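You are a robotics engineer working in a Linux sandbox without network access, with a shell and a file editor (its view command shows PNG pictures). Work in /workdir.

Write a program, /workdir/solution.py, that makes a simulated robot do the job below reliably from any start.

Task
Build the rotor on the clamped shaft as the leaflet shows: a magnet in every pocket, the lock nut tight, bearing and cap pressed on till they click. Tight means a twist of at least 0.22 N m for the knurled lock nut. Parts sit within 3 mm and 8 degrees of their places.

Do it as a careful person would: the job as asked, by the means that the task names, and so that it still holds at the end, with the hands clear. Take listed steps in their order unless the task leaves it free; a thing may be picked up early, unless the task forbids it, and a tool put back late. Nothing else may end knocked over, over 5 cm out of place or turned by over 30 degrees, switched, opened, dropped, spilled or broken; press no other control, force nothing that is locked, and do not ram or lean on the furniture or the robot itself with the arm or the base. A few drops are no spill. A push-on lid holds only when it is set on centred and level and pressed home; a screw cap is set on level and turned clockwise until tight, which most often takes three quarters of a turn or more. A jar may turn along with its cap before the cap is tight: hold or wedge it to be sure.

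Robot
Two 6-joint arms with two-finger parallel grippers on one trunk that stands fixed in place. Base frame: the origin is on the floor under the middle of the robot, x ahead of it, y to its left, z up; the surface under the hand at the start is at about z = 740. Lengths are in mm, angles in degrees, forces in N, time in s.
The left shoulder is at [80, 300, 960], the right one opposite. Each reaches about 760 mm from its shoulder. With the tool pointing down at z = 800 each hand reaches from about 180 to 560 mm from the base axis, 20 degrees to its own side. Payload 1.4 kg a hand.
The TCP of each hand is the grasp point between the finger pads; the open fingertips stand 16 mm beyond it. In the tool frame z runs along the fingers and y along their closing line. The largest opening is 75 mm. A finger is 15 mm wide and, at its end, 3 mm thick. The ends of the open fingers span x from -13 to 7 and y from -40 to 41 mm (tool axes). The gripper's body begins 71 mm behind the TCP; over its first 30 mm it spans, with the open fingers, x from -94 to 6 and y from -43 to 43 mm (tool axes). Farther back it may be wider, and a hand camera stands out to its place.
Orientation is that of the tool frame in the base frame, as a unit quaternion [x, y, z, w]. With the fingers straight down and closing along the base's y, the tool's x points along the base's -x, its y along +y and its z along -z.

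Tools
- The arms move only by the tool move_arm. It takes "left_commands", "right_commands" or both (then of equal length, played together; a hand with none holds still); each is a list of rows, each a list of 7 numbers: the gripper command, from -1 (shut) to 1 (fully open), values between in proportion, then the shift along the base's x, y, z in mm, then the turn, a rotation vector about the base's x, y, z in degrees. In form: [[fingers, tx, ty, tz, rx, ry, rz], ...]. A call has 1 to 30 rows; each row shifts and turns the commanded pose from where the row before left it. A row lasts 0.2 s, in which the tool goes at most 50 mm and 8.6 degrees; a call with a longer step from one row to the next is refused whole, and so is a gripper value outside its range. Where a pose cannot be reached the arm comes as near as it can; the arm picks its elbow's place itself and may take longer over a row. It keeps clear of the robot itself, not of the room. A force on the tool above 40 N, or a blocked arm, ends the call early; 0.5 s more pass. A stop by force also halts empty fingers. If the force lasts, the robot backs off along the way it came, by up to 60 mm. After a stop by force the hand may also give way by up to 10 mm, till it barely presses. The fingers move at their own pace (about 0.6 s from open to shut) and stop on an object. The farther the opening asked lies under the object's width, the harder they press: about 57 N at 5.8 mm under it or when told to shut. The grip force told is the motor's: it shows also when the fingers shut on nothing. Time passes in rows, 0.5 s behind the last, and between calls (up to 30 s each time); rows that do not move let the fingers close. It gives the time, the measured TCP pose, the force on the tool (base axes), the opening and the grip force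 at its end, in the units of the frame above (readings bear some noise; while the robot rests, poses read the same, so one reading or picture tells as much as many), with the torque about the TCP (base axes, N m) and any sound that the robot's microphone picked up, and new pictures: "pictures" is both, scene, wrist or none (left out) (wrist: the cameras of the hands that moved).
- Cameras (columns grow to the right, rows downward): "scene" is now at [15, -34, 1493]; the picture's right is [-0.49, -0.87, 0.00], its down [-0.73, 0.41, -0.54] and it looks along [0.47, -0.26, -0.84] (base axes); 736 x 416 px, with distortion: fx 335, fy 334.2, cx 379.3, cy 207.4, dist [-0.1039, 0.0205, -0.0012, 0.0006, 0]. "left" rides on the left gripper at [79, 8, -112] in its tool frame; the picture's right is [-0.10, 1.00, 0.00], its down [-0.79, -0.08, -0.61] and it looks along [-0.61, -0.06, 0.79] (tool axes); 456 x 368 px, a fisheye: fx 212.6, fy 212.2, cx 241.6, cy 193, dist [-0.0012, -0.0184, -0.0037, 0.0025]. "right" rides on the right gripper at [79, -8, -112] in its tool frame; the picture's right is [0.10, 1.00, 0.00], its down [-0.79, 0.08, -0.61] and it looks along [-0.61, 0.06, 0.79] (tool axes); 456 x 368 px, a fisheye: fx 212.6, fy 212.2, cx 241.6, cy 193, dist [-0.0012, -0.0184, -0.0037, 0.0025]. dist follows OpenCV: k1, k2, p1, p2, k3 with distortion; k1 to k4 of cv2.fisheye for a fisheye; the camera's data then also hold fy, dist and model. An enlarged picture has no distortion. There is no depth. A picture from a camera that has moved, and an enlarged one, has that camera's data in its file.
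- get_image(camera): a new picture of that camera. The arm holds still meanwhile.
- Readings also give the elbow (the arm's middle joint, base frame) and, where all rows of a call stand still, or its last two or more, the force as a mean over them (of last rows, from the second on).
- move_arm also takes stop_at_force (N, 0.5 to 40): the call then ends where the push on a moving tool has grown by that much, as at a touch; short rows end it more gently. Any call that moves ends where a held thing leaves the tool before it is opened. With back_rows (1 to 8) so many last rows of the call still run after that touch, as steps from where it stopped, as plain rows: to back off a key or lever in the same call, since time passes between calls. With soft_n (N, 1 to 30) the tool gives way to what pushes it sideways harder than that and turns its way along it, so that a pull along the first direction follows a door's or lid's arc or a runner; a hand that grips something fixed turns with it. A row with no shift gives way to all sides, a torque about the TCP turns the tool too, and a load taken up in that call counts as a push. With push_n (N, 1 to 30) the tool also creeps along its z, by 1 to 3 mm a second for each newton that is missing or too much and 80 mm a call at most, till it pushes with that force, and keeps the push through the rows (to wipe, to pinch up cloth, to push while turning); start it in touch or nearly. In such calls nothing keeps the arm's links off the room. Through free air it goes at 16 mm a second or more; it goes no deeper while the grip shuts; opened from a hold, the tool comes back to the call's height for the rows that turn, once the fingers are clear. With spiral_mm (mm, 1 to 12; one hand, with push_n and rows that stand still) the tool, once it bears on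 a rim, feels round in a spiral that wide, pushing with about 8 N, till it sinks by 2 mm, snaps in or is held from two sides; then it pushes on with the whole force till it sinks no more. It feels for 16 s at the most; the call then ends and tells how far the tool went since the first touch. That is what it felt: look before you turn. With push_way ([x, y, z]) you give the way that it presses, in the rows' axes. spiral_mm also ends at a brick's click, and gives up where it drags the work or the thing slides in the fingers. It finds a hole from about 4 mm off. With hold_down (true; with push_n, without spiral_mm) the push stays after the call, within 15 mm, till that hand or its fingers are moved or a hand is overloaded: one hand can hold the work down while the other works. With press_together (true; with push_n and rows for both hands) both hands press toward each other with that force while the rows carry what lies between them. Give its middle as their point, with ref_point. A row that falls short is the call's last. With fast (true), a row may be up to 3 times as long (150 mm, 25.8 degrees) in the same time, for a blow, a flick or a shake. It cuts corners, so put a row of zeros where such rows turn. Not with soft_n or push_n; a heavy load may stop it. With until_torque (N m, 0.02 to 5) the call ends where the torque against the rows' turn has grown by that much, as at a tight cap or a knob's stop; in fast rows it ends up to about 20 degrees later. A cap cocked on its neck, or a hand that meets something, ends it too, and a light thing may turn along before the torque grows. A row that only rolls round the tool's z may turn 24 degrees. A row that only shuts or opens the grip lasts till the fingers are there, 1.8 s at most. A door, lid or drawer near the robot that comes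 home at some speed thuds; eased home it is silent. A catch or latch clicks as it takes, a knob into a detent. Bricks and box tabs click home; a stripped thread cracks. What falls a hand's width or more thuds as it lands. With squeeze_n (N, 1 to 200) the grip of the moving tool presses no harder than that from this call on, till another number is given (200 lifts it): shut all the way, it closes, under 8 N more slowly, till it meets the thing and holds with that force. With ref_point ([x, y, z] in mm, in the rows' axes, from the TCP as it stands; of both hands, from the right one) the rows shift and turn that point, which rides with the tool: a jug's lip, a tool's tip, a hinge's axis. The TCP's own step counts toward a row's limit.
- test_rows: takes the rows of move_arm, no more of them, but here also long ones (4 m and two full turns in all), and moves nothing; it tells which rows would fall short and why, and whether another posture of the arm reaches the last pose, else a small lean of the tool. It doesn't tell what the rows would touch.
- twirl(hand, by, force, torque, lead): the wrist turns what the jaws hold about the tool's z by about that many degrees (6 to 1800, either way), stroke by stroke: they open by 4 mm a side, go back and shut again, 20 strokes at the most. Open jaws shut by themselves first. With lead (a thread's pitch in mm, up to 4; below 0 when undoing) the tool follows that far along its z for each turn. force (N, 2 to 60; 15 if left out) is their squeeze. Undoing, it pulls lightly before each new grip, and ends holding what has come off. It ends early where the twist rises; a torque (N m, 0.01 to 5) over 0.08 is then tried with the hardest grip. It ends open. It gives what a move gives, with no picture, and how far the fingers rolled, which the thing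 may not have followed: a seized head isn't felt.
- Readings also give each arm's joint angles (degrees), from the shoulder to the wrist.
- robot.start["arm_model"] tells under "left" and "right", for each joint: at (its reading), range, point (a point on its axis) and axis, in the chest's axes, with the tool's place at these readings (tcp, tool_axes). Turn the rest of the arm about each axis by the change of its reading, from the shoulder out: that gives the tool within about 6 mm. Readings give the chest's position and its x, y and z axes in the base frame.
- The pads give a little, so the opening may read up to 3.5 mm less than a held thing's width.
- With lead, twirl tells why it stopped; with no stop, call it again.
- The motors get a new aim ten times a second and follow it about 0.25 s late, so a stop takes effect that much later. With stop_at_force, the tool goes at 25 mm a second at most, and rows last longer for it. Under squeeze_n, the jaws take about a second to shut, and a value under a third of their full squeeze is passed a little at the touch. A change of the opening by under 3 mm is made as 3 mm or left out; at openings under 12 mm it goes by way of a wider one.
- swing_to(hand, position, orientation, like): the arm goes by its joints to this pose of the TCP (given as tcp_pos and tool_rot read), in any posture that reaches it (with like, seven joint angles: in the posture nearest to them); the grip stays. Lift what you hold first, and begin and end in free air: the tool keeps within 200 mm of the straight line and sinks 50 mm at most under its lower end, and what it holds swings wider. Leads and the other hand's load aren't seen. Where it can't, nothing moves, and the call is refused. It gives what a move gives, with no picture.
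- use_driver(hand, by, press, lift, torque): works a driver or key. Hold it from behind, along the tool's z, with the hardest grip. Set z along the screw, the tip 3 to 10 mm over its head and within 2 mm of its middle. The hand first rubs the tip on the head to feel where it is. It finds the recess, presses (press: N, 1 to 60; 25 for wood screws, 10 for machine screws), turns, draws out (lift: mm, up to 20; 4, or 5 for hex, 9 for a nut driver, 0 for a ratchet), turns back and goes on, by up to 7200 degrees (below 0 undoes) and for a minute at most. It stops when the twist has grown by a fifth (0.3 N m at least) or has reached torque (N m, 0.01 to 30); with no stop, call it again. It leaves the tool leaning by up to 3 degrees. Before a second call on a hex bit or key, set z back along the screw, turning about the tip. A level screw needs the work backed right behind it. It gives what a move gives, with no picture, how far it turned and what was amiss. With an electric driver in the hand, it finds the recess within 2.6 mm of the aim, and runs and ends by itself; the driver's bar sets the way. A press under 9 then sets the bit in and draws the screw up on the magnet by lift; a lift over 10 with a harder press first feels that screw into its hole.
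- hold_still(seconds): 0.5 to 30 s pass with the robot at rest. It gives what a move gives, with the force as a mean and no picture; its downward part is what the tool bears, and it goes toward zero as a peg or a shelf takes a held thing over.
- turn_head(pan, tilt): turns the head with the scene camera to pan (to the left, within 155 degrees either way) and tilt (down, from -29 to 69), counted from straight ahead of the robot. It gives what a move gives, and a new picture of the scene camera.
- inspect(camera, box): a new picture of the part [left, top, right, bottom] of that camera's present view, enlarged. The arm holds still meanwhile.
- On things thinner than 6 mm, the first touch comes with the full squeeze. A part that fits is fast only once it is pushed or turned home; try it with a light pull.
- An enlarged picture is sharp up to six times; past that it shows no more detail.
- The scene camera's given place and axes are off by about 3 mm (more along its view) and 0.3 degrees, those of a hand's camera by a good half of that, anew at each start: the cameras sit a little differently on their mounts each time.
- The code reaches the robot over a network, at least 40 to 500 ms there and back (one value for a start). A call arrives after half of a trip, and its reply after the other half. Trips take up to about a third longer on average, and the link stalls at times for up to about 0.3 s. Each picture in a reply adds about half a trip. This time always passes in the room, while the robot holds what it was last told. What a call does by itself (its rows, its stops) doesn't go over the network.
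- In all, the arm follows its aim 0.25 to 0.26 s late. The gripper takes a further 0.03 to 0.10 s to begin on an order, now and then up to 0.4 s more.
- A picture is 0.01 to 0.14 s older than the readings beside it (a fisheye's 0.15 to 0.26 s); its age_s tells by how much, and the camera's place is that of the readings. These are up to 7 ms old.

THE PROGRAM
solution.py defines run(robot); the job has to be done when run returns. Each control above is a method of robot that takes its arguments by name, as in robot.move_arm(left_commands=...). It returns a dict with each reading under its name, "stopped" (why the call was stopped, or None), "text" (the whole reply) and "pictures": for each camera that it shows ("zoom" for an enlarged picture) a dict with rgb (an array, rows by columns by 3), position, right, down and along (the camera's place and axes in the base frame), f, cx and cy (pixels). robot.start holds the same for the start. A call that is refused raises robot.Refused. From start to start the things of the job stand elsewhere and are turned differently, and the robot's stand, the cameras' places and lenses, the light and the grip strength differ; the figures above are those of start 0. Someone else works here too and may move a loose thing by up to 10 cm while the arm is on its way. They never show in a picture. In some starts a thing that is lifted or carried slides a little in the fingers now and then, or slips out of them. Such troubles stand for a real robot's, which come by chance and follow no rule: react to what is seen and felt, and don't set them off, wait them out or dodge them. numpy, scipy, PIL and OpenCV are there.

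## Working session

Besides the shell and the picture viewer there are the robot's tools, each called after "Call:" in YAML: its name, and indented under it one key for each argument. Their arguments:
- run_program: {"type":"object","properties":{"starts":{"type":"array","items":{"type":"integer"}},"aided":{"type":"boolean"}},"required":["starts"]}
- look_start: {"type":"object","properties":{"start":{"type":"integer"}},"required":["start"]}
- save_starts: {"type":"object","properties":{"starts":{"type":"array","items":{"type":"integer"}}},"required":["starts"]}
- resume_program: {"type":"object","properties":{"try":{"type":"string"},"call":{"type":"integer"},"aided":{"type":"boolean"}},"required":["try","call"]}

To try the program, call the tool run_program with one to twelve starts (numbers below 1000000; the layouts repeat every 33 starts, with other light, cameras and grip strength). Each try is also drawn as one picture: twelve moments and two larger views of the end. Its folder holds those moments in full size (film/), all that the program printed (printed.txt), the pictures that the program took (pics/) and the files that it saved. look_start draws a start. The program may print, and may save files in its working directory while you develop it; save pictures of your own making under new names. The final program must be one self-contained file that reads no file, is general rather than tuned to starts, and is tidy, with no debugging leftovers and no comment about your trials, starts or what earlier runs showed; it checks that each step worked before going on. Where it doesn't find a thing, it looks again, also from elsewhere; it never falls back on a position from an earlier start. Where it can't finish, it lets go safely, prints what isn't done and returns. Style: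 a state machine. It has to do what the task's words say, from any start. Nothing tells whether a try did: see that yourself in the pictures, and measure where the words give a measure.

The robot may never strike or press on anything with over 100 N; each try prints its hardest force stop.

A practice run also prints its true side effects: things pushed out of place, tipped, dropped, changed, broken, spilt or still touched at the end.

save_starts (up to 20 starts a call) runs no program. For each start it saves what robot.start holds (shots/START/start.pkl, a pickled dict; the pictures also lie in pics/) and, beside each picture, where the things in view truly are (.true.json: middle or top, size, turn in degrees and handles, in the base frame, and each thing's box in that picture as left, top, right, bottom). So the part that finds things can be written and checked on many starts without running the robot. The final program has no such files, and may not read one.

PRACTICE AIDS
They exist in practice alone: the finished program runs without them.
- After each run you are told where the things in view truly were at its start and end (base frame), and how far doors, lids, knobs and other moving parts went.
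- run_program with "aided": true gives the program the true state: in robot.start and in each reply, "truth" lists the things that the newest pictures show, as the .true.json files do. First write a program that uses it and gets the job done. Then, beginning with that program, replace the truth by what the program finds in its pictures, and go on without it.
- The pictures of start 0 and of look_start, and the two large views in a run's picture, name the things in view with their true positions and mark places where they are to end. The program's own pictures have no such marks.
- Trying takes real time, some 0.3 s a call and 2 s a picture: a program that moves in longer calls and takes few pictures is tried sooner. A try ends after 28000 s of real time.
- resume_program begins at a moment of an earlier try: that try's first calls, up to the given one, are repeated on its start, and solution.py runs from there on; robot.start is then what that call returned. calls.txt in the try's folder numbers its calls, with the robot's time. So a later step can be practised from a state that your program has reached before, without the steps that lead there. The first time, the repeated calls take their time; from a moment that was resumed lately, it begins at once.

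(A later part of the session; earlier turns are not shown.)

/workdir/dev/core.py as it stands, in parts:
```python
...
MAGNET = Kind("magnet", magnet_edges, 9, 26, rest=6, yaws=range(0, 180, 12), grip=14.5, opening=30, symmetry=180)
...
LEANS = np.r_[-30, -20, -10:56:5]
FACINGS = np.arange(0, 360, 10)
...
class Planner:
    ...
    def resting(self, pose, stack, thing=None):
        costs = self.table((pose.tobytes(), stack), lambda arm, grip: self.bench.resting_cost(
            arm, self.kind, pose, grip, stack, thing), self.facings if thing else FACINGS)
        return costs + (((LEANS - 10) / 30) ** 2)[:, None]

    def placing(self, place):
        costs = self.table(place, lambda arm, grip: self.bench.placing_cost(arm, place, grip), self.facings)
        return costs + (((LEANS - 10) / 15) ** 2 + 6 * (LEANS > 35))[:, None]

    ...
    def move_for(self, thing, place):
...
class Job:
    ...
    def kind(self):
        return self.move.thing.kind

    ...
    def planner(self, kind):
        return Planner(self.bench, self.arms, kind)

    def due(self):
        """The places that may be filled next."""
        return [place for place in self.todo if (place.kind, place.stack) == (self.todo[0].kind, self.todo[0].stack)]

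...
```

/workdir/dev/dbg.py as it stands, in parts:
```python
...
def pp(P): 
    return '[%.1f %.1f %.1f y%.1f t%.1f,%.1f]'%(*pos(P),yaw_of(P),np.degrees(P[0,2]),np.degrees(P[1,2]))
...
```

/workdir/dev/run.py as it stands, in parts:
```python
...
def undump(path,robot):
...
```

```bash
cd /workdir; cat src/p6_bench.py
```

```text
# ------------------------------------------------------------------ planning
# A grip table holds a cost for each arm, lean and facing; it is infinite where that grip cannot be had.

LEANS = np.r_[-30, -20, -10:56:5]
FACINGS = np.arange(0, 360, 10)
HOVER = 40.0
RELAY_COST = 5.0
RESCUE_PLAY = 9
FLANGE, SHOULDER, THREAD, SEAT, TIP = 44.0, 104.5, 121.5, 132.5, 141.5
SHAFT_STEPS = [(23.8, 22), (14, FLANGE), (9, SHOULDER), (6, THREAD), (5, SEAT), (3, TIP)]


def grip_pose(kind, facing, lean):
    """The tool's pose in the frame of a part that it grips near its fingertips."""
    corner = 6.5 * (abs(np.sin(np.radians(lean))) + np.cos(np.radians(lean)))
    return tool_pose([0, 0, kind.grip + corner], facing, lean) @ shift(z=-10)


@lru_cache
def hand_points(opening, side):
    """Points on the fingers, the gripper's body, the wrist and the camera, in the tool frame."""
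    points, spacing = [], 4 if opening < 20 else 12
    for z in np.r_[np.arange(16, -61, -0.4 * spacing - 2), -75, -95]:
        rear = np.interp(z, [-48, -36, -20, 0, 16], [-90, -62, -42, -21, -5])
        thick = np.interp(z, [-70, -40, -15, 0, 16], [28, 17, 8, 4, 3])
        points += [[x, way * (opening / 2 + out), z] for x in np.linspace(rear, 6.5, 2 + int((6.5 - rear) / spacing))
                   for out in (0, thick) for way in (1, -1)]
    points += [[x, y, -71] for x in np.linspace(-94, 6, 9) for y in np.linspace(-43, 43, 9)]
    points += [[x, y, z] for x in (-94, -44, 6) for y in (-48, 0, 48) for z in (-110, -170, -240)]
    points += [[x, 0, -114] for x in range(15, 70, 12)]
    points += [[83 + x, 8 * side + y, -118 + z] for x, z in ((-18, 0), (0, 18), (18, 0)) for y in (-14, 0, 14)]
    return np.array(points, float)


def gap_between(points, cylinders):
    """The least gap between points and upright cylinders; it is told up to 20 mm."""
    low, high = points.min(0) - 20, points.max(0) + 20
    near = (np.maximum(low[:2] - cylinders[:, :2], cylinders[:, :2] - high[:2]).max(1) < cylinders[:, 2])
    cylinders = cylinders[near & (cylinders[:, 3] > low[2])]
    points = points[points[:, 2] < cylinders[:, 3].max(initial=0) + 20]
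    aside = np.hypot(points[:, :1] - cylinders[:, 0], points[:, 1:2] - cylinders[:, 1]) - cylinders[:, 2]
    return np.maximum(aside, points[:, 2:] - cylinders[:, 3]).min(initial=20.0)


class Entry:
    """How a magnet is tipped, away from the shaft and endways, so that one corner goes first into its pocket."""

    def __init__(self, grip, end):
        self.tips, self.depth = ((16, 12), 12) if MAGNET.width(grip) < 9 else ((12, 7), 7)
        self.mirror = np.array([1, end, 1])
        self.corner = self.mirror * [2.5, 9, 0]

    def pose(self, corner=(2.5, 9, 0), tipped=1.0):
        """The magnet in its pocket's frame, with that corner at the given point."""
        return (shift(*self.mirror * corner) @ rot_y(self.tips[0] * tipped)
                @ rot_x(-self.mirror[1] * self.tips[1] * tipped) @ shift(*-self.corner))


class Thing:
    """A loose part. It is examined if a hand has found it or put it there."""

    def __init__(self, kind, pose, examined=False):
        self.kind, self.pose, self.examined, self.relays = kind, pose, examined, 0

    @property
    def middle(self):
        return self.kind.middle(self.pose)

    @property
    def fallen(self):
        return tilt_of(self.pose) > (12 if self.kind is MAGNET else 35)

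    def cylinder(self):
        corners = self.kind.corners(self.pose)
        return [*self.middle[:2], np.hypot(*(corners - self.middle)[:, :2].T).max(), corners[:, 2].max()]


class Place:
    """Where a part is to go: its kind, the height of the stack before it, and a magnet's pocket."""

    def __init__(self, kind, stack, pocket=None):
        self.kind, self.stack, self.pocket = kind, stack, pocket


class Move:
    """A thing's way to its place, or to a spot on the bench from where another grip takes it on."""

    def __init__(self, cost, arm, grip, thing, place, relay):
        self.cost, self.arm, self.grip, self.thing, self.place, self.relay = cost, arm, grip, thing, place, relay
        self.tries, self.checks, self.seated_grip, self.at_pocket = 0, 0, None, False


class Bench:
    """What stands on the bench, as upright cylinders, and the leaflet as a wall that leans back."""

    def __init__(self, head, plate):
        self.head, self.plate = head, plate
        self.things, self.pegs, self.tray, self.misses = [], [], [], []
        self.stack = FLANGE
        view = head.view
        x, y = np.meshgrid(np.arange(view.width), np.arange(view.height))
        corner, right, down = (view.on_level(pixel, TABLE) for pixel in ([0, 0], [1, 0], [0, 1]))
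        front = [(point - pos(plate)) @ plate[:3, 0] for point in (corner, right, down)]
        wall = head.beyond & (front[0] + x * (front[1] - front[0]) + y * (front[2] - front[0]) < -100)
        self.wall = (cv2.distanceTransform((~wall).astype(np.uint8), cv2.DIST_L2, 3)
                     - cv2.distanceTransform(wall.astype(np.uint8), cv2.DIST_L2, 3))

    def rotor(self, stack):
        """Rows of x, y, radius and top."""
        steps = SHAFT_STEPS + [(CORE.radius, stack)] * (stack > FLANGE)
        return np.array([[*pos(self.plate)[:2], radius, TABLE + top] for radius, top in steps])

    def set_tray(self, pose):
        rows = [(x, y, 30, 6) for x in (-30, 30) for y in range(-63, 64, 42)]
        rows += [(x, y, radius, 14) for x, radius in ((-57, 10), (0, 8), (57, 10)) for y in range(-84, 85, 7)]
        rows += [(x, y, 3, 14) for x in range(-48, 49, 4) for y in (-91, 91)]
        self.tray = [[*apply(pose, [x, y, 0])[:2], radius, TABLE + top] for x, y, radius, top in rows]

    def cylinders(self, stack, without=None, berth=5.0):
        rows = [[*apply(self.plate, [x, y, 0])[:2], 22, TABLE + 12]
                for x in range(-32, 33, 32) for y in range(-42, 43, 28)]
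        rows += [thing.cylinder() for thing in self.things if thing is not without]
        rows += [[*shoulder(side)[:2], 85, 1100] for side in (1, -1)]
        return np.vstack([self.rotor(stack) + [0, 0, berth, 0.6 * berth], rows + self.pegs + self.tray])

    def hulls(self):
        """Points round each known thing and each step of the rotor."""
        hulls = [thing.kind.corners(thing.pose) for thing in self.things]
        for (x, y, radius, top), low in zip(self.rotor(self.stack), [10, 22, FLANGE, SHOULDER, THREAD, SEAT, FLANGE]):
            hulls.append(np.vstack([ring(radius, z, ANY, 0)[:, :3] + [x, y, 0] for z in (TABLE + low, top)]))
        return [np.vstack([hull + 3 * way for way in (*np.eye(3), *-np.eye(3))]) for hull in hulls]

    def clearance(self, tool, hand, cylinders, floor):
        """The least gap of the hand's points. The fingertips may touch what is no higher than floor."""
        view, points, tips = self.head.view, apply(tool, hand), hand[:, 2] > 5
        at = view.pixels(np.c_[points[:, :2], np.full(len(points), TABLE)]).astype(int)
        wall = self.wall[np.clip(at[:, 1], 0, view.height - 1), np.clip(at[:, 0], 0, view.width - 1)]
        trunk = np.maximum(points[:, 0] - np.where(hand[:, 0] < 7, 186, 150), np.abs(points[:, 1]) - 450)
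        return min(gap_between(points[tips], cylinders[cylinders[:, 3] > floor]), gap_between(points[~tips], cylinders),
                   (wall + 0.15 * (points[:, 2] - TABLE)).min(), trunk.min(), points[~tips, 2].min() - TABLE + 1)

    def unhidden(self, eye, points, stack):
        """Whether the rotor leaves the view of all these points free."""
        rays = np.linspace(np.tile(eye, (len(points), 1)), points, 40)[:-1].reshape(-1, 3)
        return gap_between(rays, self.rotor(stack)) > 0

    def in_sight(self, eye, kind, pose, stack):
        return self.unhidden(eye, apply(pose, ring(0.8 * kind.radius, kind.height, ANY, 0, 6)[:, :3]), stack)

    def awkwardness(self, arm, tools, opening=None, cylinders=None, least=3.0, floor=TABLE):
        """The cost of a row of tool poses. The last is the highest, and the hand must be able to come down to it."""
        if arm.margin(tools[-1]) < 2:
            return np.inf
        margin, above = min(map(arm.margin, tools)), arm.column(tools[-1], 50.0)
        if margin < 2 or any(tool is None for tool in above):
            return np.inf
        cost = (max(0, 15 - margin) / 5) ** 2
        if cylinders is None:
            return cost
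        gap = min(self.clearance(tool, hand_points(opening, arm.side), cylinders, floor) for tool in tools + above)
        return cost + max(0, 4 * least + 5 - gap) / 3 if gap >= least else np.inf

    def resting_cost(self, arm, kind, pose, grip, stack, thing=None):
        """The cost of taking a part from the bench, or of standing it there."""
        tools = [pose @ grip, raised(pose @ grip, HOVER)]
        cost = self.awkwardness(arm, tools, kind.opening, self.cylinders(stack, thing))
        if np.isfinite(cost):
            cost += 8 * (not self.in_sight(pos(tools[1] @ arm.mount), kind, pose, stack))
            tips = apply(tools[0], [[x, way * kind.opening / 2, 16] for x in (-5, 6.5) for way in (1, -1)])
            cost += max(0.0, kind.corners(pose)[:, 2].min() - tips[:, 2].min() - 4) + self.distrust(tools[0])
        return cost

    def distrust(self, tool):
        """The added cost of a grip like one that has failed."""
        return 6 * sum(np.abs(step_between(miss, tool)).max() < 18 for miss in self.misses)

    def lookouts(self, arms, point, distances=(100, 140, 180), offset=0):
        """An arm, and two poses from which its camera sees a point from different sides; or None."""
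        pairs, cylinders = [], self.cylinders(self.stack)
        for arm in arms:
            views = []
            for turn in range(offset - 110, 111, 20):
                for distance, lean in itertools.product(distances, (10, 25, 40)):
                    view = tool_pose(point, arm.radial(point) + turn, lean) @ shift(z=-distance)
                    cost, eye = self.awkwardness(arm, [view], 75, cylinders, 8.0), pos(view @ arm.mount)
                    if np.isfinite(cost):
                        hidden = sum(not self.unhidden(eye, [point + aside], self.stack)
                                     for aside in ring(9, 4, ANY, 0, 4)[:, :3])
                        views.append((cost / 2 + distance / 40 + lean / 20 + 3 * hidden, unit(eye - point), view))
            for (cost, ray, view), (more, other_ray, other) in itertools.combinations(views, 2):
                apart = np.degrees(np.arccos(min(ray @ other_ray, 1.0)))
                pairs.append((cost + more + max(0.0, 42 - apart) / 3, arm, [view, other]))
        return min(pairs, key=lambda pair: pair[0])[1:] if pairs else None

    def viewpoint(self, arm, thing, grip):
        """A pose over a thing from which to look at it. A magnet is hard to make out edge-on."""
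        if thing.fallen:
            lookouts = self.lookouts([arm], thing.middle)
            if lookouts is None:
                raise Setback("the %s cannot be looked at" % thing.kind.name)
            return lookouts[1][0]
        if thing.kind is not MAGNET:
            return raised(thing.pose @ grip, HOVER)
        for turn in (45, -45, 30, -30) if MAGNET.width(grip) < 9 else ():
            views = [raised(thing.pose @ rot_z(part * turn) @ grip, 75) for part in (0.3, 0.6, 1)]
            if (np.isfinite(self.awkwardness(arm, views, MAGNET.opening, self.cylinders(self.stack), 6.0))
                    and self.in_sight(pos(views[-1] @ arm.mount), MAGNET, thing.pose, self.stack)):
                return views[-1]
        return arm.within_reach(raised(thing.pose @ grip, 75))

    def seat_of(self, place):
        """A magnet's pose over its pocket, or any other part's pose on the stack."""
        if place.kind is MAGNET:
            return self.plate @ rot_z(60 * place.pocket) @ shift(POCKET_RADIUS, 0, place.stack)
        return self.plate @ shift(z=place.stack)

    def entries(self, arm, place, grip):
        """The ways to bring a magnet into its pocket as (cost, entry), the cheapest first."""
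        options = []
        for entry in (Entry(grip, 1), Entry(grip, -1)):
            stations = shift(z=-entry.depth), entry.pose((2.5, 9, -4), 0.5), entry.pose((2.5, 9, -2)), shift(z=20)
            tools = [self.seat_of(place) @ station @ grip for station in stations]
            options.append((self.awkwardness(arm, tools, MAGNET.width(grip), self.rotor(place.stack), 1.0), entry))
        return sorted(options, key=lambda option: option[0])

    def placing_cost(self, arm, place, grip):
        """The cost of bringing a part to its place; grip is the tool's pose in that place's frame."""
        if place.kind is MAGNET:
            return self.entries(arm, place, grip)[0][0]
        seat = self.seat_of(place)
        turns = (30, -30, 0) if place.kind is NUT else (0,)
        tools = [seat @ rot_z(turn) @ grip for turn in turns]
        return self.awkwardness(arm, tools + [raised(tools[-1], TIP + 14 - place.stack)])

    def free_spots(self, arms, count):
        """Places on the bare bench that are well clear and easy for the arms to reach."""
        room = cv2.distanceTransform((~self.head.covered).astype(np.uint8), cv2.DIST_L2, 3)
        cylinders, scored = self.cylinders(TIP), []
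        for x in range(250, 620, 12):
            for y in range(-500, 560, 12):
                column, row = self.head.view.pixels([x, y, TABLE])[0].astype(int)
                gaps = np.hypot(cylinders[:, 0] - x, cylinders[:, 1] - y) - cylinders[:, 2]
                clear = min(room[row, column], gaps.min())
                reach = [np.hypot(*([x, y] - shoulder(arm.side)[:2])) for arm in arms]
                if clear > 36:
                    strain = sum(max(r - 450, 340 - r, 0) for r in reach)
                    scored.append((min(clear, 65) + 0.4 * min(gaps[0], 140) - 0.5 * strain, upright([x, y, TABLE])))
        return [pose for _, pose in strongest(scored, 60)[:count]]


class Planner:
    """Pairs the things of a kind with their places, and picks arms and grips."""

    def __init__(self, bench, arms, kind):
        self.bench, self.arms, self.kind = bench, arms, kind
        self.tables = {}

    def table(self, key, cost, facings=FACINGS):
        if key not in self.tables:
            costs = np.full((len(self.arms), len(LEANS), len(FACINGS)), np.inf)
            for index in np.ndindex(costs.shape):
                arm, lean, facing = self.arms[index[0]], LEANS[index[1]], FACINGS[index[2]]
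                if facing in facings:
                    costs[index] = cost(arm, grip_pose(self.kind, facing, lean))
            self.tables[key] = costs
        return self.tables[key]

    @property
    def facings(self):
        """A magnet is gripped squarely, by its faces or by its edges."""
        return (0, 90, 180, 270) if self.kind is MAGNET else FACINGS

    def resting(self, pose, stack, thing=None):
        costs = self.table((pose.tobytes(), stack), lambda arm, grip: self.bench.resting_cost(
            arm, self.kind, pose, grip, stack, thing), self.facings if thing else FACINGS)
        return costs + (((LEANS - 10) / 30) ** 2)[:, None]

    def placing(self, place):
        costs = self.table(place, lambda arm, grip: self.bench.placing_cost(arm, place, grip), self.facings)
        return costs + (((LEANS - 10) / 15) ** 2 + 6 * (LEANS > 35))[:, None]

    def join(self, start, goal):
        """The cheapest grip that serves two tables: cost, arm and grip."""
        costs = start + np.min([np.roll(goal, turn // 10, axis=2) for turn in range(0, 360, self.kind.symmetry)], 0)
        arm, lean, facing = np.unravel_index(costs.argmin(), costs.shape)
        return costs.min(), self.arms[arm], grip_pose(self.kind, FACINGS[facing], LEANS[lean])

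    def spots(self):
        if "spots" not in self.tables:
            self.tables["spots"] = [spot for arms in ([self.arms], [[arm] for arm in self.arms]) for some in arms
                                    for spot in self.bench.free_spots(some, len(some))]
        return self.tables["spots"]

    def stops(self, place):
        """Poses on the bench from which a part can be taken on to its place: (cost from there, pose, grip table)."""
        if ("stops", place) not in self.tables:
            stops = self.tables["stops", place] = []
            for spot in self.spots():
                for yaw in range(0, self.kind.symmetry, 10):
                    there, later = (np.roll(self.resting(spot, stack), -yaw // 10, axis=2)
                                    for stack in (self.bench.stack, place.stack))
                    later = np.where(np.isin(FACINGS, self.facings), later, np.inf)
                    stops.append((min(self.join(later, self.placing(place))[0], 99.0), spot @ rot_z(yaw), there))
        return self.tables["stops", place]

    def stop_for(self, arm, grip, place):
        """The best pose on the bench for a part that is held with this grip."""
        options = [(onward + self.bench.resting_cost(arm, self.kind, pose @ rot_z(turn), grip, self.bench.stack),
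                    pose @ rot_z(turn))
                   for onward, pose, _ in self.stops(place) for turn in range(0, 360, self.kind.symmetry)]
        return min([(np.inf, None)] + options, key=lambda option: option[0])[1]

    def move_for(self, thing, place):
        moves = [Move(*self.join(self.resting(thing.pose, place.stack, thing), self.placing(place)),
                      thing, place, False)]
        toll = RELAY_COST * (1 + 2 * thing.relays)
        if moves[0].cost > toll + 2:
            for onward, _, there in self.stops(place):
                cost, arm, grip = self.join(self.resting(thing.pose, self.bench.stack, thing), there)
                moves.append(Move(cost + toll + (onward if onward < 99 else np.inf), arm, grip, thing, place, True))
        return min(moves, key=lambda move: move.cost)

    def moves(self, places, due=None):
        """The cheapest set of moves that fills the places, or those of its moves that fill the ones that are due."""
        things = [thing for thing in self.bench.things if thing.kind is self.kind and not thing.fallen]
        places = [place for place in places if place.kind is self.kind]
        moves = [[self.move_for(thing, place) for place in places] for thing in things]
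        costs = np.reshape([min(move.cost, 99.0) - 200 * (move.place in (due or ())) for row in moves for move in row],
                           (len(things), len(places)))
        moves = [moves[row][column] for row, column in zip(*linear_sum_assignment(costs))]
        return [move for move in moves if due is None or move.place in due]


class Rescue:
    """Plans for a fallen part. It is gripped across a level line, turned about that line and set down again.

    Where no such turn brings it upright, it is first laid down where one does.
    """

    def __init__(self, bench, arms, thing):
        self.bench, self.arms, self.thing, self.kind = bench, arms, thing, thing.kind
        self.cylinders = bench.cylinders(bench.stack, thing, 1.0)
        self.spots = [spot for some in (arms, arms[:1], arms[1:]) for spot in bench.free_spots(some, 3)]
        self.onward = {}

    def grips(self, pose):
        """Rows of (cost, grip); those of a row differ only in depth, the deepest first."""
        kind, lowest = self.kind, self.kind.corners(pose)[:, 2].min()
        if kind is MAGNET:
            lines = [(pose[:3, k], pose[:3, 2] * along * (k < 2)) for k in range(3) for along in (0, 6, -6)[:3 - k // 2 * 2]]
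        elif abs(pose[2, 2]) > 0.9:
            lines = [(rot_z(way)[:3, 0], 0) for way in range(0, 180, 30)]
        else:
            lines = [(unit(np.cross(pose[:3, 2], UP)), 0)]
        for (axis, aside), way, lean in itertools.product(lines, (1, -1), (-35, -25, -10, 5, 20, 35, 45, 50)):
            point = kind.middle(pose) + aside
            if abs(axis[2]) < 0.6:
                frame = make_pose(level_frame(way * axis, UP), point)
                tool = tool_pose([0, 0, 0], 0, lean) @ shift(-np.clip(lean / 4, -5, 6.5), 0, -16.5)
                cost = 15 * abs(axis[2]) + ((lean - 10) / 30) ** 2 + np.linalg.norm(aside) / 6
                deepest = min(8.0, point[2] - lowest)
                yield [(cost + max(0.0, 2.5 - depth) * 2 + (deepest - depth) / 3, inv(pose) @ frame @ raised(tool, -depth))
                       for depth in np.arange(deepest, 0.4, -1.5)]

    def picks(self, pose, righting=False):
        """The grips that an arm can take, as (cost, arm, grip)."""
        picks, floor = [], self.kind.corners(pose)[:, 2].min() + 4
        for row in filter(None, self.grips(pose)):
            if righting and not any(stands for stands, _ in self.rests(row[0][1])):
                continue
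            for arm, opening in ((arm, self.kind.width(row[0][1]) + RESCUE_PLAY) for arm in self.arms):
                if arm.margin(pose @ row[0][1]) > 2:
                    picks.append(min(((cost + self.bench.distrust(pose @ grip) + 2 * self.bench.awkwardness(
                        arm, [pose @ grip, raised(pose @ grip, HOVER)], opening, self.cylinders, 0.5, floor), arm, grip)
                                      for cost, grip in row), key=lambda pick: pick[0]))
        return [pick for pick in picks if np.isfinite(pick[0])]

    def rests(self, grip):
        """How the part can be set down with a grip: whether it then stands, and its turn.

        A round part may be let go aslant, as it drops onto its face.
        """
        kind, across, rests = self.kind, grip[:3, 1], []
        axes = np.eye(3) if kind is MAGNET else [UP] + [unit(np.cross(UP, across))] * (kind is CAP)
        for up in [*axes, *np.negative(axes)]:
            if abs(up @ across) < 0.3 and not (kind is CAP and up[2] < -0.9):
                turn, stands = make_pose(level_frame(across, up).T, np.zeros(3)), abs(up[2]) > 0.9
                lean = np.degrees(np.arctan2(-up @ grip[:3, 0], -up @ grip[:3, 2]))
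                slant = np.clip(lean - np.clip(lean, -20, 30), -25, 25) * (stands and kind is not MAGNET)
                if -43 < lean - slant < 56:
                    rests.append((stands, rot_y(slant) @ turn))
        return rests

    def rest_for(self, arm, grip):
        """The best pose on the bench for the part that is held with this grip, as (cost, pose)."""
        kind, options = self.kind, [(np.inf, None)]
        for (stands, turn), spot, yaw in itertools.product(self.rests(grip), self.spots, range(0, 360, 20)):
            pose = kind.grounded(spot @ rot_z(yaw) @ turn @ shift(z=-kind.height / 2))
            cost = self.bench.awkwardness(arm, [pose @ grip, raised(pose @ grip, HOVER)], kind.opening, self.cylinders)
            if np.isfinite(cost) and not stands:
                key = (*pos(spot), *np.round(pose[:3, 2] * (1 if kind is CAP else np.sign(pose[0, 2])), 1),
                       round(abs(pose[2, 0])) * (kind is MAGNET))
                if key not in self.onward:
                    self.onward[key] = min([pick[0] for pick in self.picks(pose, True)], default=np.inf)
                cost += RELAY_COST + self.onward[key]
            options.append((cost, pose))
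        return min(options, key=lambda option: option[0])

    def move(self):
        best = Move(np.inf, None, None, self.thing, None, True)
        picks = [(cost + 2 * RELAY_COST * (not any(stands for stands, _ in self.rests(grip))), cost, arm, grip)
                 for cost, arm, grip in self.picks(self.thing.pose)]
        for least, cost, arm, grip in sorted(picks, key=lambda pick: pick[0])[:16]:
            if least < best.cost:
                cost += self.rest_for(arm, grip)[0]
                best = min(best, Move(cost, arm, grip, self.thing, None, True), key=lambda move: move.cost)
        return best


def leaflet_order():
    """The places, in the order in which the leaflet fills them."""
    places, stack = [], FLANGE
    for kind in (DISC, CORE, CORE, DISC, NUT, BEARING, CAP):
        places.append(Place(kind, stack))
        stack = {NUT: THREAD, BEARING: SEAT}.get(kind, stack + kind.height)
        if kind is CORE:
            places += [Place(MAGNET, stack, pocket) for pocket in range(6)]
    return places
```

View /workdir/runs/057_start10/film.png

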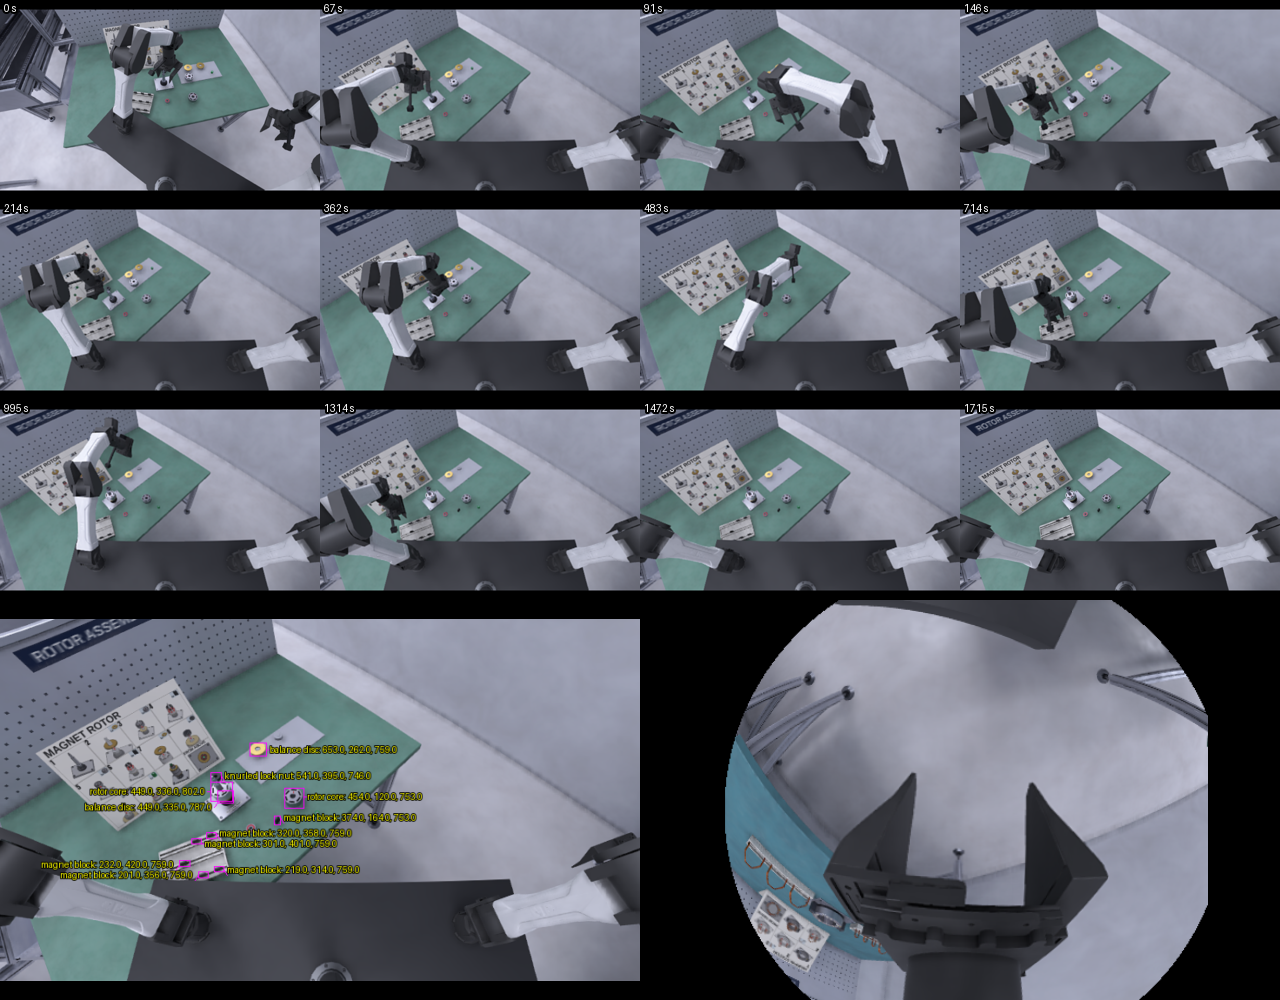

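```bash
cd /workdir; cat dev/run.py; cat dev/sol_full.py; ls runs/057_start10/st | tr '\n' ' ' | cut -c1-600; cat src/p5_arm.py | sed -n 1,140p
```

```text
import sys,os,io,traceback,time; sys.path.insert(0,'/workdir/dev')
import core
from dbg import *
class Rec2(Rec):
    def __init__(s,robot,n=0): super().__init__(robot); s.n0=n; s.f=open('log.txt','w')
    def __getattr__(s,n):
        f=Rec.__getattr__(s,n)
        def g(**kw):
            r=f(**kw); side='left' if 'left_commands' in kw or kw.get('hand')=='left' else 'right'
            if n not in('inspect','get_image','test_rows'):
                o={k:v for k,v in kw.items() if 'commands' not in k and k not in('position','like','orientation')}; R=np.array(kw.get(side+'_commands',[[0]*7]))
                s.f.write('%d t%.0f %s %s n%d g%.2f %s %s p%s F%s T%s w%.1f %s\n'%(s.n(),r['t'],n[:5],side[0],len(R),R[-1,0],R[:,1:].sum(0).round(1).tolist(),o or '',r[side+'_tcp_pos'],r[side+'_contact_force'],r[side+'_wrist_torque'],r[side+'_grip_width'],extra(r) or '')); s.f.flush()
            return r
        return g
    def n(s): return s.n0+len(s.log)
def dump(job,state,robot):
    class P(pickle.Pickler):
        def persistent_id(s,o):
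            if o is robot: return ('robot',)
            if isinstance(o,Kind): return ('kind',[k for k,v in vars(core).items() if v is o][0])
            if isinstance(o,Shot) or isinstance(o,np.ndarray) and o.size>1e5:
                key=BIG.get(id(o))
                if key is None:
                    key=BIG[id(o)]=(os.path.abspath('big%d.npz'%len(BIG)),o)
                    if isinstance(o,Shot): np.savez_compressed(key[0],rgb=o.rgb,k=[o.f,o.cx,o.cy],pose=o.pose)
                    else: np.savez_compressed(key[0],a=o)
                return ('big',key[0])
    os.makedirs('st',exist_ok=True)
    P(open('st/%d.pkl'%robot.n(),'wb')).dump((job,state.__name__))
BIG={}
def undump(path,robot):
    memo={}
    class U(pickle.Unpickler):
        def persistent_load(s,p):
            if p[0]=='robot': return robot
            if p[0]=='kind': return getattr(core,p[1])
            if p[1] not in memo:
                z=np.load(p[1]); memo[p[1]]=z['a'] if 'a' in z else Shot(dict(rgb=z['rgb'],f=z['k'][0],cx=z['k'][1],cy=z['k'][2]),z['pose'])
            return memo[p[1]]
    job,name=U(open(path,'rb')).load(); return job,getattr(job,name)
def fmt(x):
    if isinstance(x,np.ndarray) and x.shape==(4,4): return pp(x)
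    if isinstance(x,(float,np.floating)): return '%.2f'%x
    return str(x)
def setup(robot,resume=None):
    n=int(resume.split('/')[-1]) if resume else 0
    robot=Rec2(robot,n); LOG=open('notes.txt','w'); os.makedirs('sh',exist_ok=True)
    def note(*items,shot=None,edges=None,match=None,kind=None):
        LOG.write('%d '%robot.n()+' '.join(map(fmt,items))+'\n'); LOG.flush()
        if shot is not None:
            name='sh/%04d_%s'%(robot.n(),items[0]); im=shot.rgb
            if match is not None:
                if edges is None: edges=kind.edges(shot.eye(match.pose))
                im=draw(shot,edges,match.pose,match.hits if match.hits is not None and len(match.hits)==len(edges) else None)
            cv2.imwrite(name+'.jpg',im[...,::-1],[1,90])
            pickle.dump((cv2.imencode('.png',shot.rgb)[1],shot.f,shot.cx,shot.cy,shot.pose,getattr(shot,'tool',None),None if match is None else match.pose,[fmt(i) for i in items]),open(name+'.pk','wb'))
    core.note=note
    if resume: job,state=undump('/workdir/runs/%s/st/%s.pkl'%tuple(resume.split('/')),robot)
    else: job=core.Job(robot); state=job.start
    return robot,job,state,note
def loadshot(path):
    png,f,cx,cy,pose,tool,P,items=pickle.load(open(path,'rb')); s=Shot(dict(rgb=cv2.imdecode(png,1),f=f,cx=cx,cy=cy),pose); s.tool=tool; return s,P,items
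def drive(robot,job,state,note,until=None):
    while state is not None:
        dump(job,state,robot); note('==',state.__name__,len(job.todo))
        if until and until(job,state): break
        state=job.step(state) if hasattr(job,'step') else state()
    robot.save(); return state
import sys; sys.path.insert(0,'/workdir/dev')
from run import *
def run(robot):
    robot,job,state,note=setup(robot)
    try: drive(robot,job,state,note)
    except Exception: print(traceback.format_exc()[-300:])
    print('left',len(job.todo),'setbacks',job.setbacks)
0.pkl 104.pkl 123.pkl 130.pkl 137.pkl 143.pkl 150.pkl 157.pkl 163.pkl 169.pkl 171.pkl 182.pkl 183.pkl 192.pkl 195.pkl 204.pkl 205.pkl 217.pkl 222.pkl 223.pkl 225.pkl 234.pkl 235.pkl 248.pkl 253.pkl 254.pkl 257.pkl 267.pkl 268.pkl 287.pkl 289.pkl 290.pkl 293.pkl 303.pkl 304.pkl 323.pkl 325.pkl 326.pkl 329.pkl 339.pkl 340.pkl 359.pkl 361.pkl 362.pkl 365.pkl 383.pkl 390.pkl 397.pkl 404.pkl 410.pkl 416.pkl 422.pkl 428.pkl 434.pkl 440.pkl 446.pkl 450.pkl 461.pkl 464.pkl 481.pkl 487.pkl 490.pkl 501.pkl 511.pkl 513.pkl 52.pkl 524.pkl 525.pkl 544.pkl 546.pkl 547.pkl 550.pkl 567.pkl 58.pkl 584.pkl 601.
# ---------------------------------------------------------------------- arms

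TRAVEL_HEIGHT = 935.0
STIFFNESS = np.array([1500.0, 1500.0, 1500.0, 175.0, 175.0, 175.0])  # N mm a degree
ERROR_SIZES = np.r_[[3.0] * 6, [7.0] * 3, [1.7] * 3, [0.2] * 3]


class Setback(Exception):
    """A step went wrong; the hand is to be cleared and the bench looked over again."""


class Arm:
    """An arm with its hand camera.

    The joint readings are off by nearly constant angles. These, the shoulder's place as the head sees it and the
    camera's seat are estimated from views of the plate. Poses given to and by this class are corrected ones.
    """

    def __init__(self, robot, side):
        self.robot, self.side, self.name = robot, side, "left" if side > 0 else "right"
        self.lens = robot.start["pictures"][self.name]
        self.errors = np.zeros(15)
        self.sightings = []
        self.sag = np.zeros(6)
        self.note(robot.start)
        self.command = self.reading
        self.mount = inv(self.reading) @ camera_pose(self.lens)
        self.jaws = self.width

    def note(self, reply):
        self.reply = reply
        turn = Rotation.from_quat(reply[self.name + "_tool_rot"]).as_matrix()
        self.reading = make_pose(turn, reply[self.name + "_tcp_pos"])
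        self.width = reply[self.name + "_grip_width"]
        self.force = np.array(reply[self.name + "_contact_force"])
        return reply

    def corrected(self, reading, errors=None):
        errors = self.errors if errors is None else errors
        return shift(*errors[6:9]) @ forward(self.side, inverse(self.side, reading) + errors[:6])

    def pose(self):
        return self.corrected(self.reading)

    def seat(self, errors=None):
        """The camera's pose in the tool frame."""
        return self.mount @ nudge(np.eye(4), (self.errors if errors is None else errors)[9:])

    def joints_for(self, pose):
        return inverse(self.side, make_pose(pose[:3, :3], pose[:3, 3] - self.errors[6:9])) - self.errors[:6]

    def margin(self, pose):
        return spare_angle(self.joints_for(pose))

    def add_sighting(self, shot, seen, known):
        """Refines the errors by a shot in which a thing with the known pose appeared at the seen pose."""
        self.sightings.append((shot.reading, inv(shot.pose) @ seen, known))

        def misses(errors):
            steps = [step_between(pose, self.corrected(reading, errors) @ self.seat(errors) @ relative)
                     for reading, relative, pose in self.sightings]
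            return np.r_[(np.array(steps) / [0.8, 0.8, 1.0, 0.4, 0.4, 0.3]).ravel(), errors / ERROR_SIZES]

        self.errors = least_squares(misses, self.errors, loss="soft_l1", f_scale=2.0, x_scale=ERROR_SIZES).x

    def look(self, points):
        """An enlarged shot of the hand camera that takes in the given points."""
        height, width = self.lens["rgb"].shape[:2]
        at = lens_pixels(self.lens, apply(inv(self.pose() @ self.seat()), points))
        half = np.clip(np.ptp(at, axis=0).max() / 2, 30, 150)
        x, y = np.clip((at.min(0) + at.max(0)) / 2, half, [width - half, height - half])
        box = [float(x - half), float(y - half), float(x + half), float(y + half)]
        picture = self.robot.inspect(camera=self.name, box=box)["pictures"]["zoom"]
        reading = camera_pose(picture) @ inv(self.mount)
        shot = Shot(picture, self.corrected(reading) @ self.seat())
        shot.reading, shot.tool = reading, self.corrected(reading)
        return shot

    def look_at(self, point, radius):
        return self.look(np.asarray(point) + radius * np.vstack([np.eye(3), -np.eye(3)]))

    def row(self, step=(0.0,) * 6):
        return [float(np.clip(self.jaws / 37.5 - 1, -1, 1)), *map(float, step)]

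    def send(self, rows, **options):
        return self.note(self.robot.move_arm(**{self.name + "_commands": rows}, **options))

    def drive(self, commands, speed=150.0, rest=0, **options):
        """Runs through uncorrected poses at speed (mm a second)."""
        rows, last = [], self.command
        for command in commands:
            step = step_between(last, command)
            count = int(np.ceil(max(np.linalg.norm(step[:3]) / min(0.2 * speed, 48),
                                    np.linalg.norm(step[3:]) / min(0.1 * speed, 8), 1e-6)))
            rows += [self.row(step / count)] * count
            last = command
        rows += [self.row()] * rest
        self.command = last
        for first in range(0, len(rows), 30):
            reply = self.send(rows[first:first + 30], **options)
            if reply["stopped"]:
                self.command = self.reading
                if not options:
                    raise Setback("the %s arm was stopped: %s" % (self.name, reply["stopped"]))
                break
            if any("out of reach" in key for key in reply):
                self.command = forward(self.side, inverse(self.side, self.reading) + self.sag)
                raise Setback("the %s arm fell short" % self.name)
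        return reply

    def move(self, *poses, lead=0.0, **options):
        """Runs through poses; the joints are aimed lead degrees beyond them."""
        commands = []
        for pose in poses:
            aim = self.joints_for(pose) + self.sag + lead
            command = self.tipped(forward(self.side, aim), range(-12, 13),
                                  lambda other: spare_angle(inverse(self.side, other), 6) > 0)
            commands.append(forward(self.side, np.clip(aim, JOINT_LOW, JOINT_HIGH)) if command is None else command)
        return self.drive(commands, **options)

    def press(self, pose, point, force, **options):
        """Makes the soft joints push with a force at a point of the tool frame, where the tool is held at pose."""
        joints = self.joints_for(pose)
        ends = [apply(forward(self.side, joints + change), point) for change in np.vstack([np.eye(6), -np.eye(6)])]
        torques = np.degrees((np.array(ends[:6]) - ends[6:]) / 2 @ force)
        return self.move(pose, lead=torques / STIFFNESS, speed=25.0, **options)

    def steer(self, pose, speed=40.0, gain=0.8):
        """Moves through free air, and learns how far the soft joints trail."""
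        self.move(pose, speed=speed, rest=1)
        self.sag = np.clip(self.sag + gain * (self.joints_for(pose) - inverse(self.side, self.reading)), -4, 4)

    def descend(self, pose, heights):
        """Comes down over a pose in stages, each of which corrects the next."""
        for height in heights:
            for _ in range(3):
                self.steer(raised(pose, height), speed=max(30.0, 3.0 * height))
                short = self.pose()[2, 3] - pose[2, 3] - height
                if short < (7 if height else 1.2):
                    break
```

```bash
cd /workdir/dev; cat > t_10.py <<'E'
from run import *
import sys
from core import *
class R: Refused=Exception
job,state=undump('/workdir/runs/057_start10/st/%s.pkl'%sys.argv[1],R())
print(state.__name__, pp(job.plate))
pl=job.planner(MAGNET)
print([ (p.pocket,p.stack) for p in job.due()])
for t in job.bench.things:
    if t.kind is not MAGNET: print(t.kind.name,pp(t.pose)); continue
    tab=pl.resting(t.pose,job.bench.stack,t)
    print(pp(t.pose),'rest',round(tab.min(),1),np.isfinite(tab).sum(axis=(1,2)),[ (round(m.cost,1),m.relay) for m in [pl.move_for(t,p) for p in job.due()]])
for p in job.todo:
    if p.kind is MAGNET:
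        tab=pl.placing(p); print(p.pocket,p.stack,round(tab.min(),1),[(a,int(LEANS[l]),int(FACINGS[f])) for a,l,f in zip(*np.nonzero(np.isfinite(tab)))][:14])
E
python t_10.py 547 2>&1 | cut -c1-250
```

```text
recover [446.8 332.3 739.8 y-134.8 t-0.0,0.0]
[(0, 75.0), (5, 75.0)]
core [452.2 116.9 739.9 y-4.7 t0.1,0.2]
disc [650.0 258.5 757.1 y-0.0 t-0.5,-0.2]
bearing [347.9 240.3 740.0 y-0.0 t-0.0,-0.0]
nut [537.8 390.5 739.9 y-0.0 t0.3,0.4]
[295.2 395.8 746.2 y24.2 t0.0,0.0] rest 3.3 [33  0] [(np.float64(6.5), False), (np.float64(6.5), False)]
cap [396.1 39.4 740.0 y20.1 t-0.0,-0.0]
[217.2 309.9 746.1 y24.0 t-0.0,0.0] rest 4.2 [3 0] [(np.float64(13.1), True), (np.float64(13.1), True)]
[198.8 351.9 746.0 y23.8 t-0.0,0.0] rest inf [0 0] [(np.float64(inf), False), (np.float64(inf), False)]
[317.4 354.1 746.1 y23.9 t-0.0,0.1] rest 3.3 [31  0] [(np.float64(6.3), False), (np.float64(6.3), False)]
[180.2 396.3 746.0 y24.0 t-0.0,0.0] rest inf [0 0] [(np.float64(inf), False), (np.float64(inf), False)]
[161.5 438.3 745.9 y24.0 t-0.0,0.0] rest inf [0 0] [(np.float64(inf), False), (np.float64(inf), False)]
[230.0 415.8 746.0 y24.0 t-0.0,0.0] rest 4.0 [5 0] [(np.float64(12.4), True), (np.float64(10.1), False)]
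[370.8 161.2 740.0 y59.9 t-0.0,-0.0] rest 0.0 [40  8] [(np.float64(3.0), False), (np.float64(3.0), False)]
0 75.0 2.9 [(np.int64(0), -20, 90), (np.int64(0), 20, 180), (np.int64(0), 25, 180), (np.int64(0), 30, 180), (np.int64(0), 35, 90), (np.int64(0), 35, 180), (np.int64(0), 40, 90), (np.int64(0), 40, 180), (np.int64(0), 45, 90), (np.int64(0), 45, 180), (
5 75.0 2.8 [(np.int64(0), -30, 90), (np.int64(0), -30, 270), (np.int64(0), -20, 90), (np.int64(0), -20, 270), (np.int64(0), 20, 180), (np.int64(0), 25, 180), (np.int64(0), 30, 180), (np.int64(0), 35, 180), (np.int64(0), 35, 270), (np.int64(0), 40, 18
0 101.0 1.6 [(np.int64(0), -10, 90), (np.int64(0), -10, 180), (np.int64(0), -5, 90), (np.int64(0), -5, 180), (np.int64(0), 0, 90), (np.int64(0), 0, 180), (np.int64(0), 5, 90), (np.int64(0), 5, 180), (np.int64(0), 10, 90), (np.int64(0), 10, 180), (np.
1 101.0 0.4 [(np.int64(0), -30, 0), (np.int64(0), -20, 0), (np.int64(0), -20, 180), (np.int64(0), -10, 0), (np.int64(0), -10, 180), (np.int64(0), -5, 0), (np.int64(0), -5, 90), (np.int64(0), -5, 180), (np.int64(0), 0, 0), (np.int64(0), 0, 90), (np.in
2 101.0 0.4 [(np.int64(0), -30, 270), (np.int64(0), -20, 270), (np.int64(0), -10, 270), (np.int64(0), -5, 270), (np.int64(0), 0, 270), (np.int64(0), 5, 0), (np.int64(0), 5, 90), (np.int64(0), 5, 270), (np.int64(0), 10, 0), (np.int64(0), 10, 90), (np.
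3 101.0 0.4 [(np.int64(0), -5, 0), (np.int64(0), -5, 270), (np.int64(0), 0, 0), (np.int64(0), 0, 270), (np.int64(0), 5, 0), (np.int64(0), 5, 270), (np.int64(0), 10, 0), (np.int64(0), 10, 270), (np.int64(0), 15, 0), (np.int64(0), 15, 270), (np.int64(0
4 101.0 0.4 [(np.int64(0), -30, 0), (np.int64(0), -20, 0), (np.int64(0), -20, 180), (np.int64(0), -10, 0), (np.int64(0), -10, 180), (np.int64(0), -10, 270), (np.int64(0), -5, 0), (np.int64(0), -5, 180), (np.int64(0), -5, 270), (np.int64(0), 0, 0), (n
5 101.0 1.6 [(np.int64(0), -30, 90), (np.int64(0), -30, 270), (np.int64(0), -20, 90), (np.int64(0), -20, 270), (np.int64(0), -10, 90), (np.int64(0), -10, 180), (np.int64(0), -10, 270), (np.int64(0), -5, 90), (np.int64(0), -5, 180), (np.int64(0), -5, 
```

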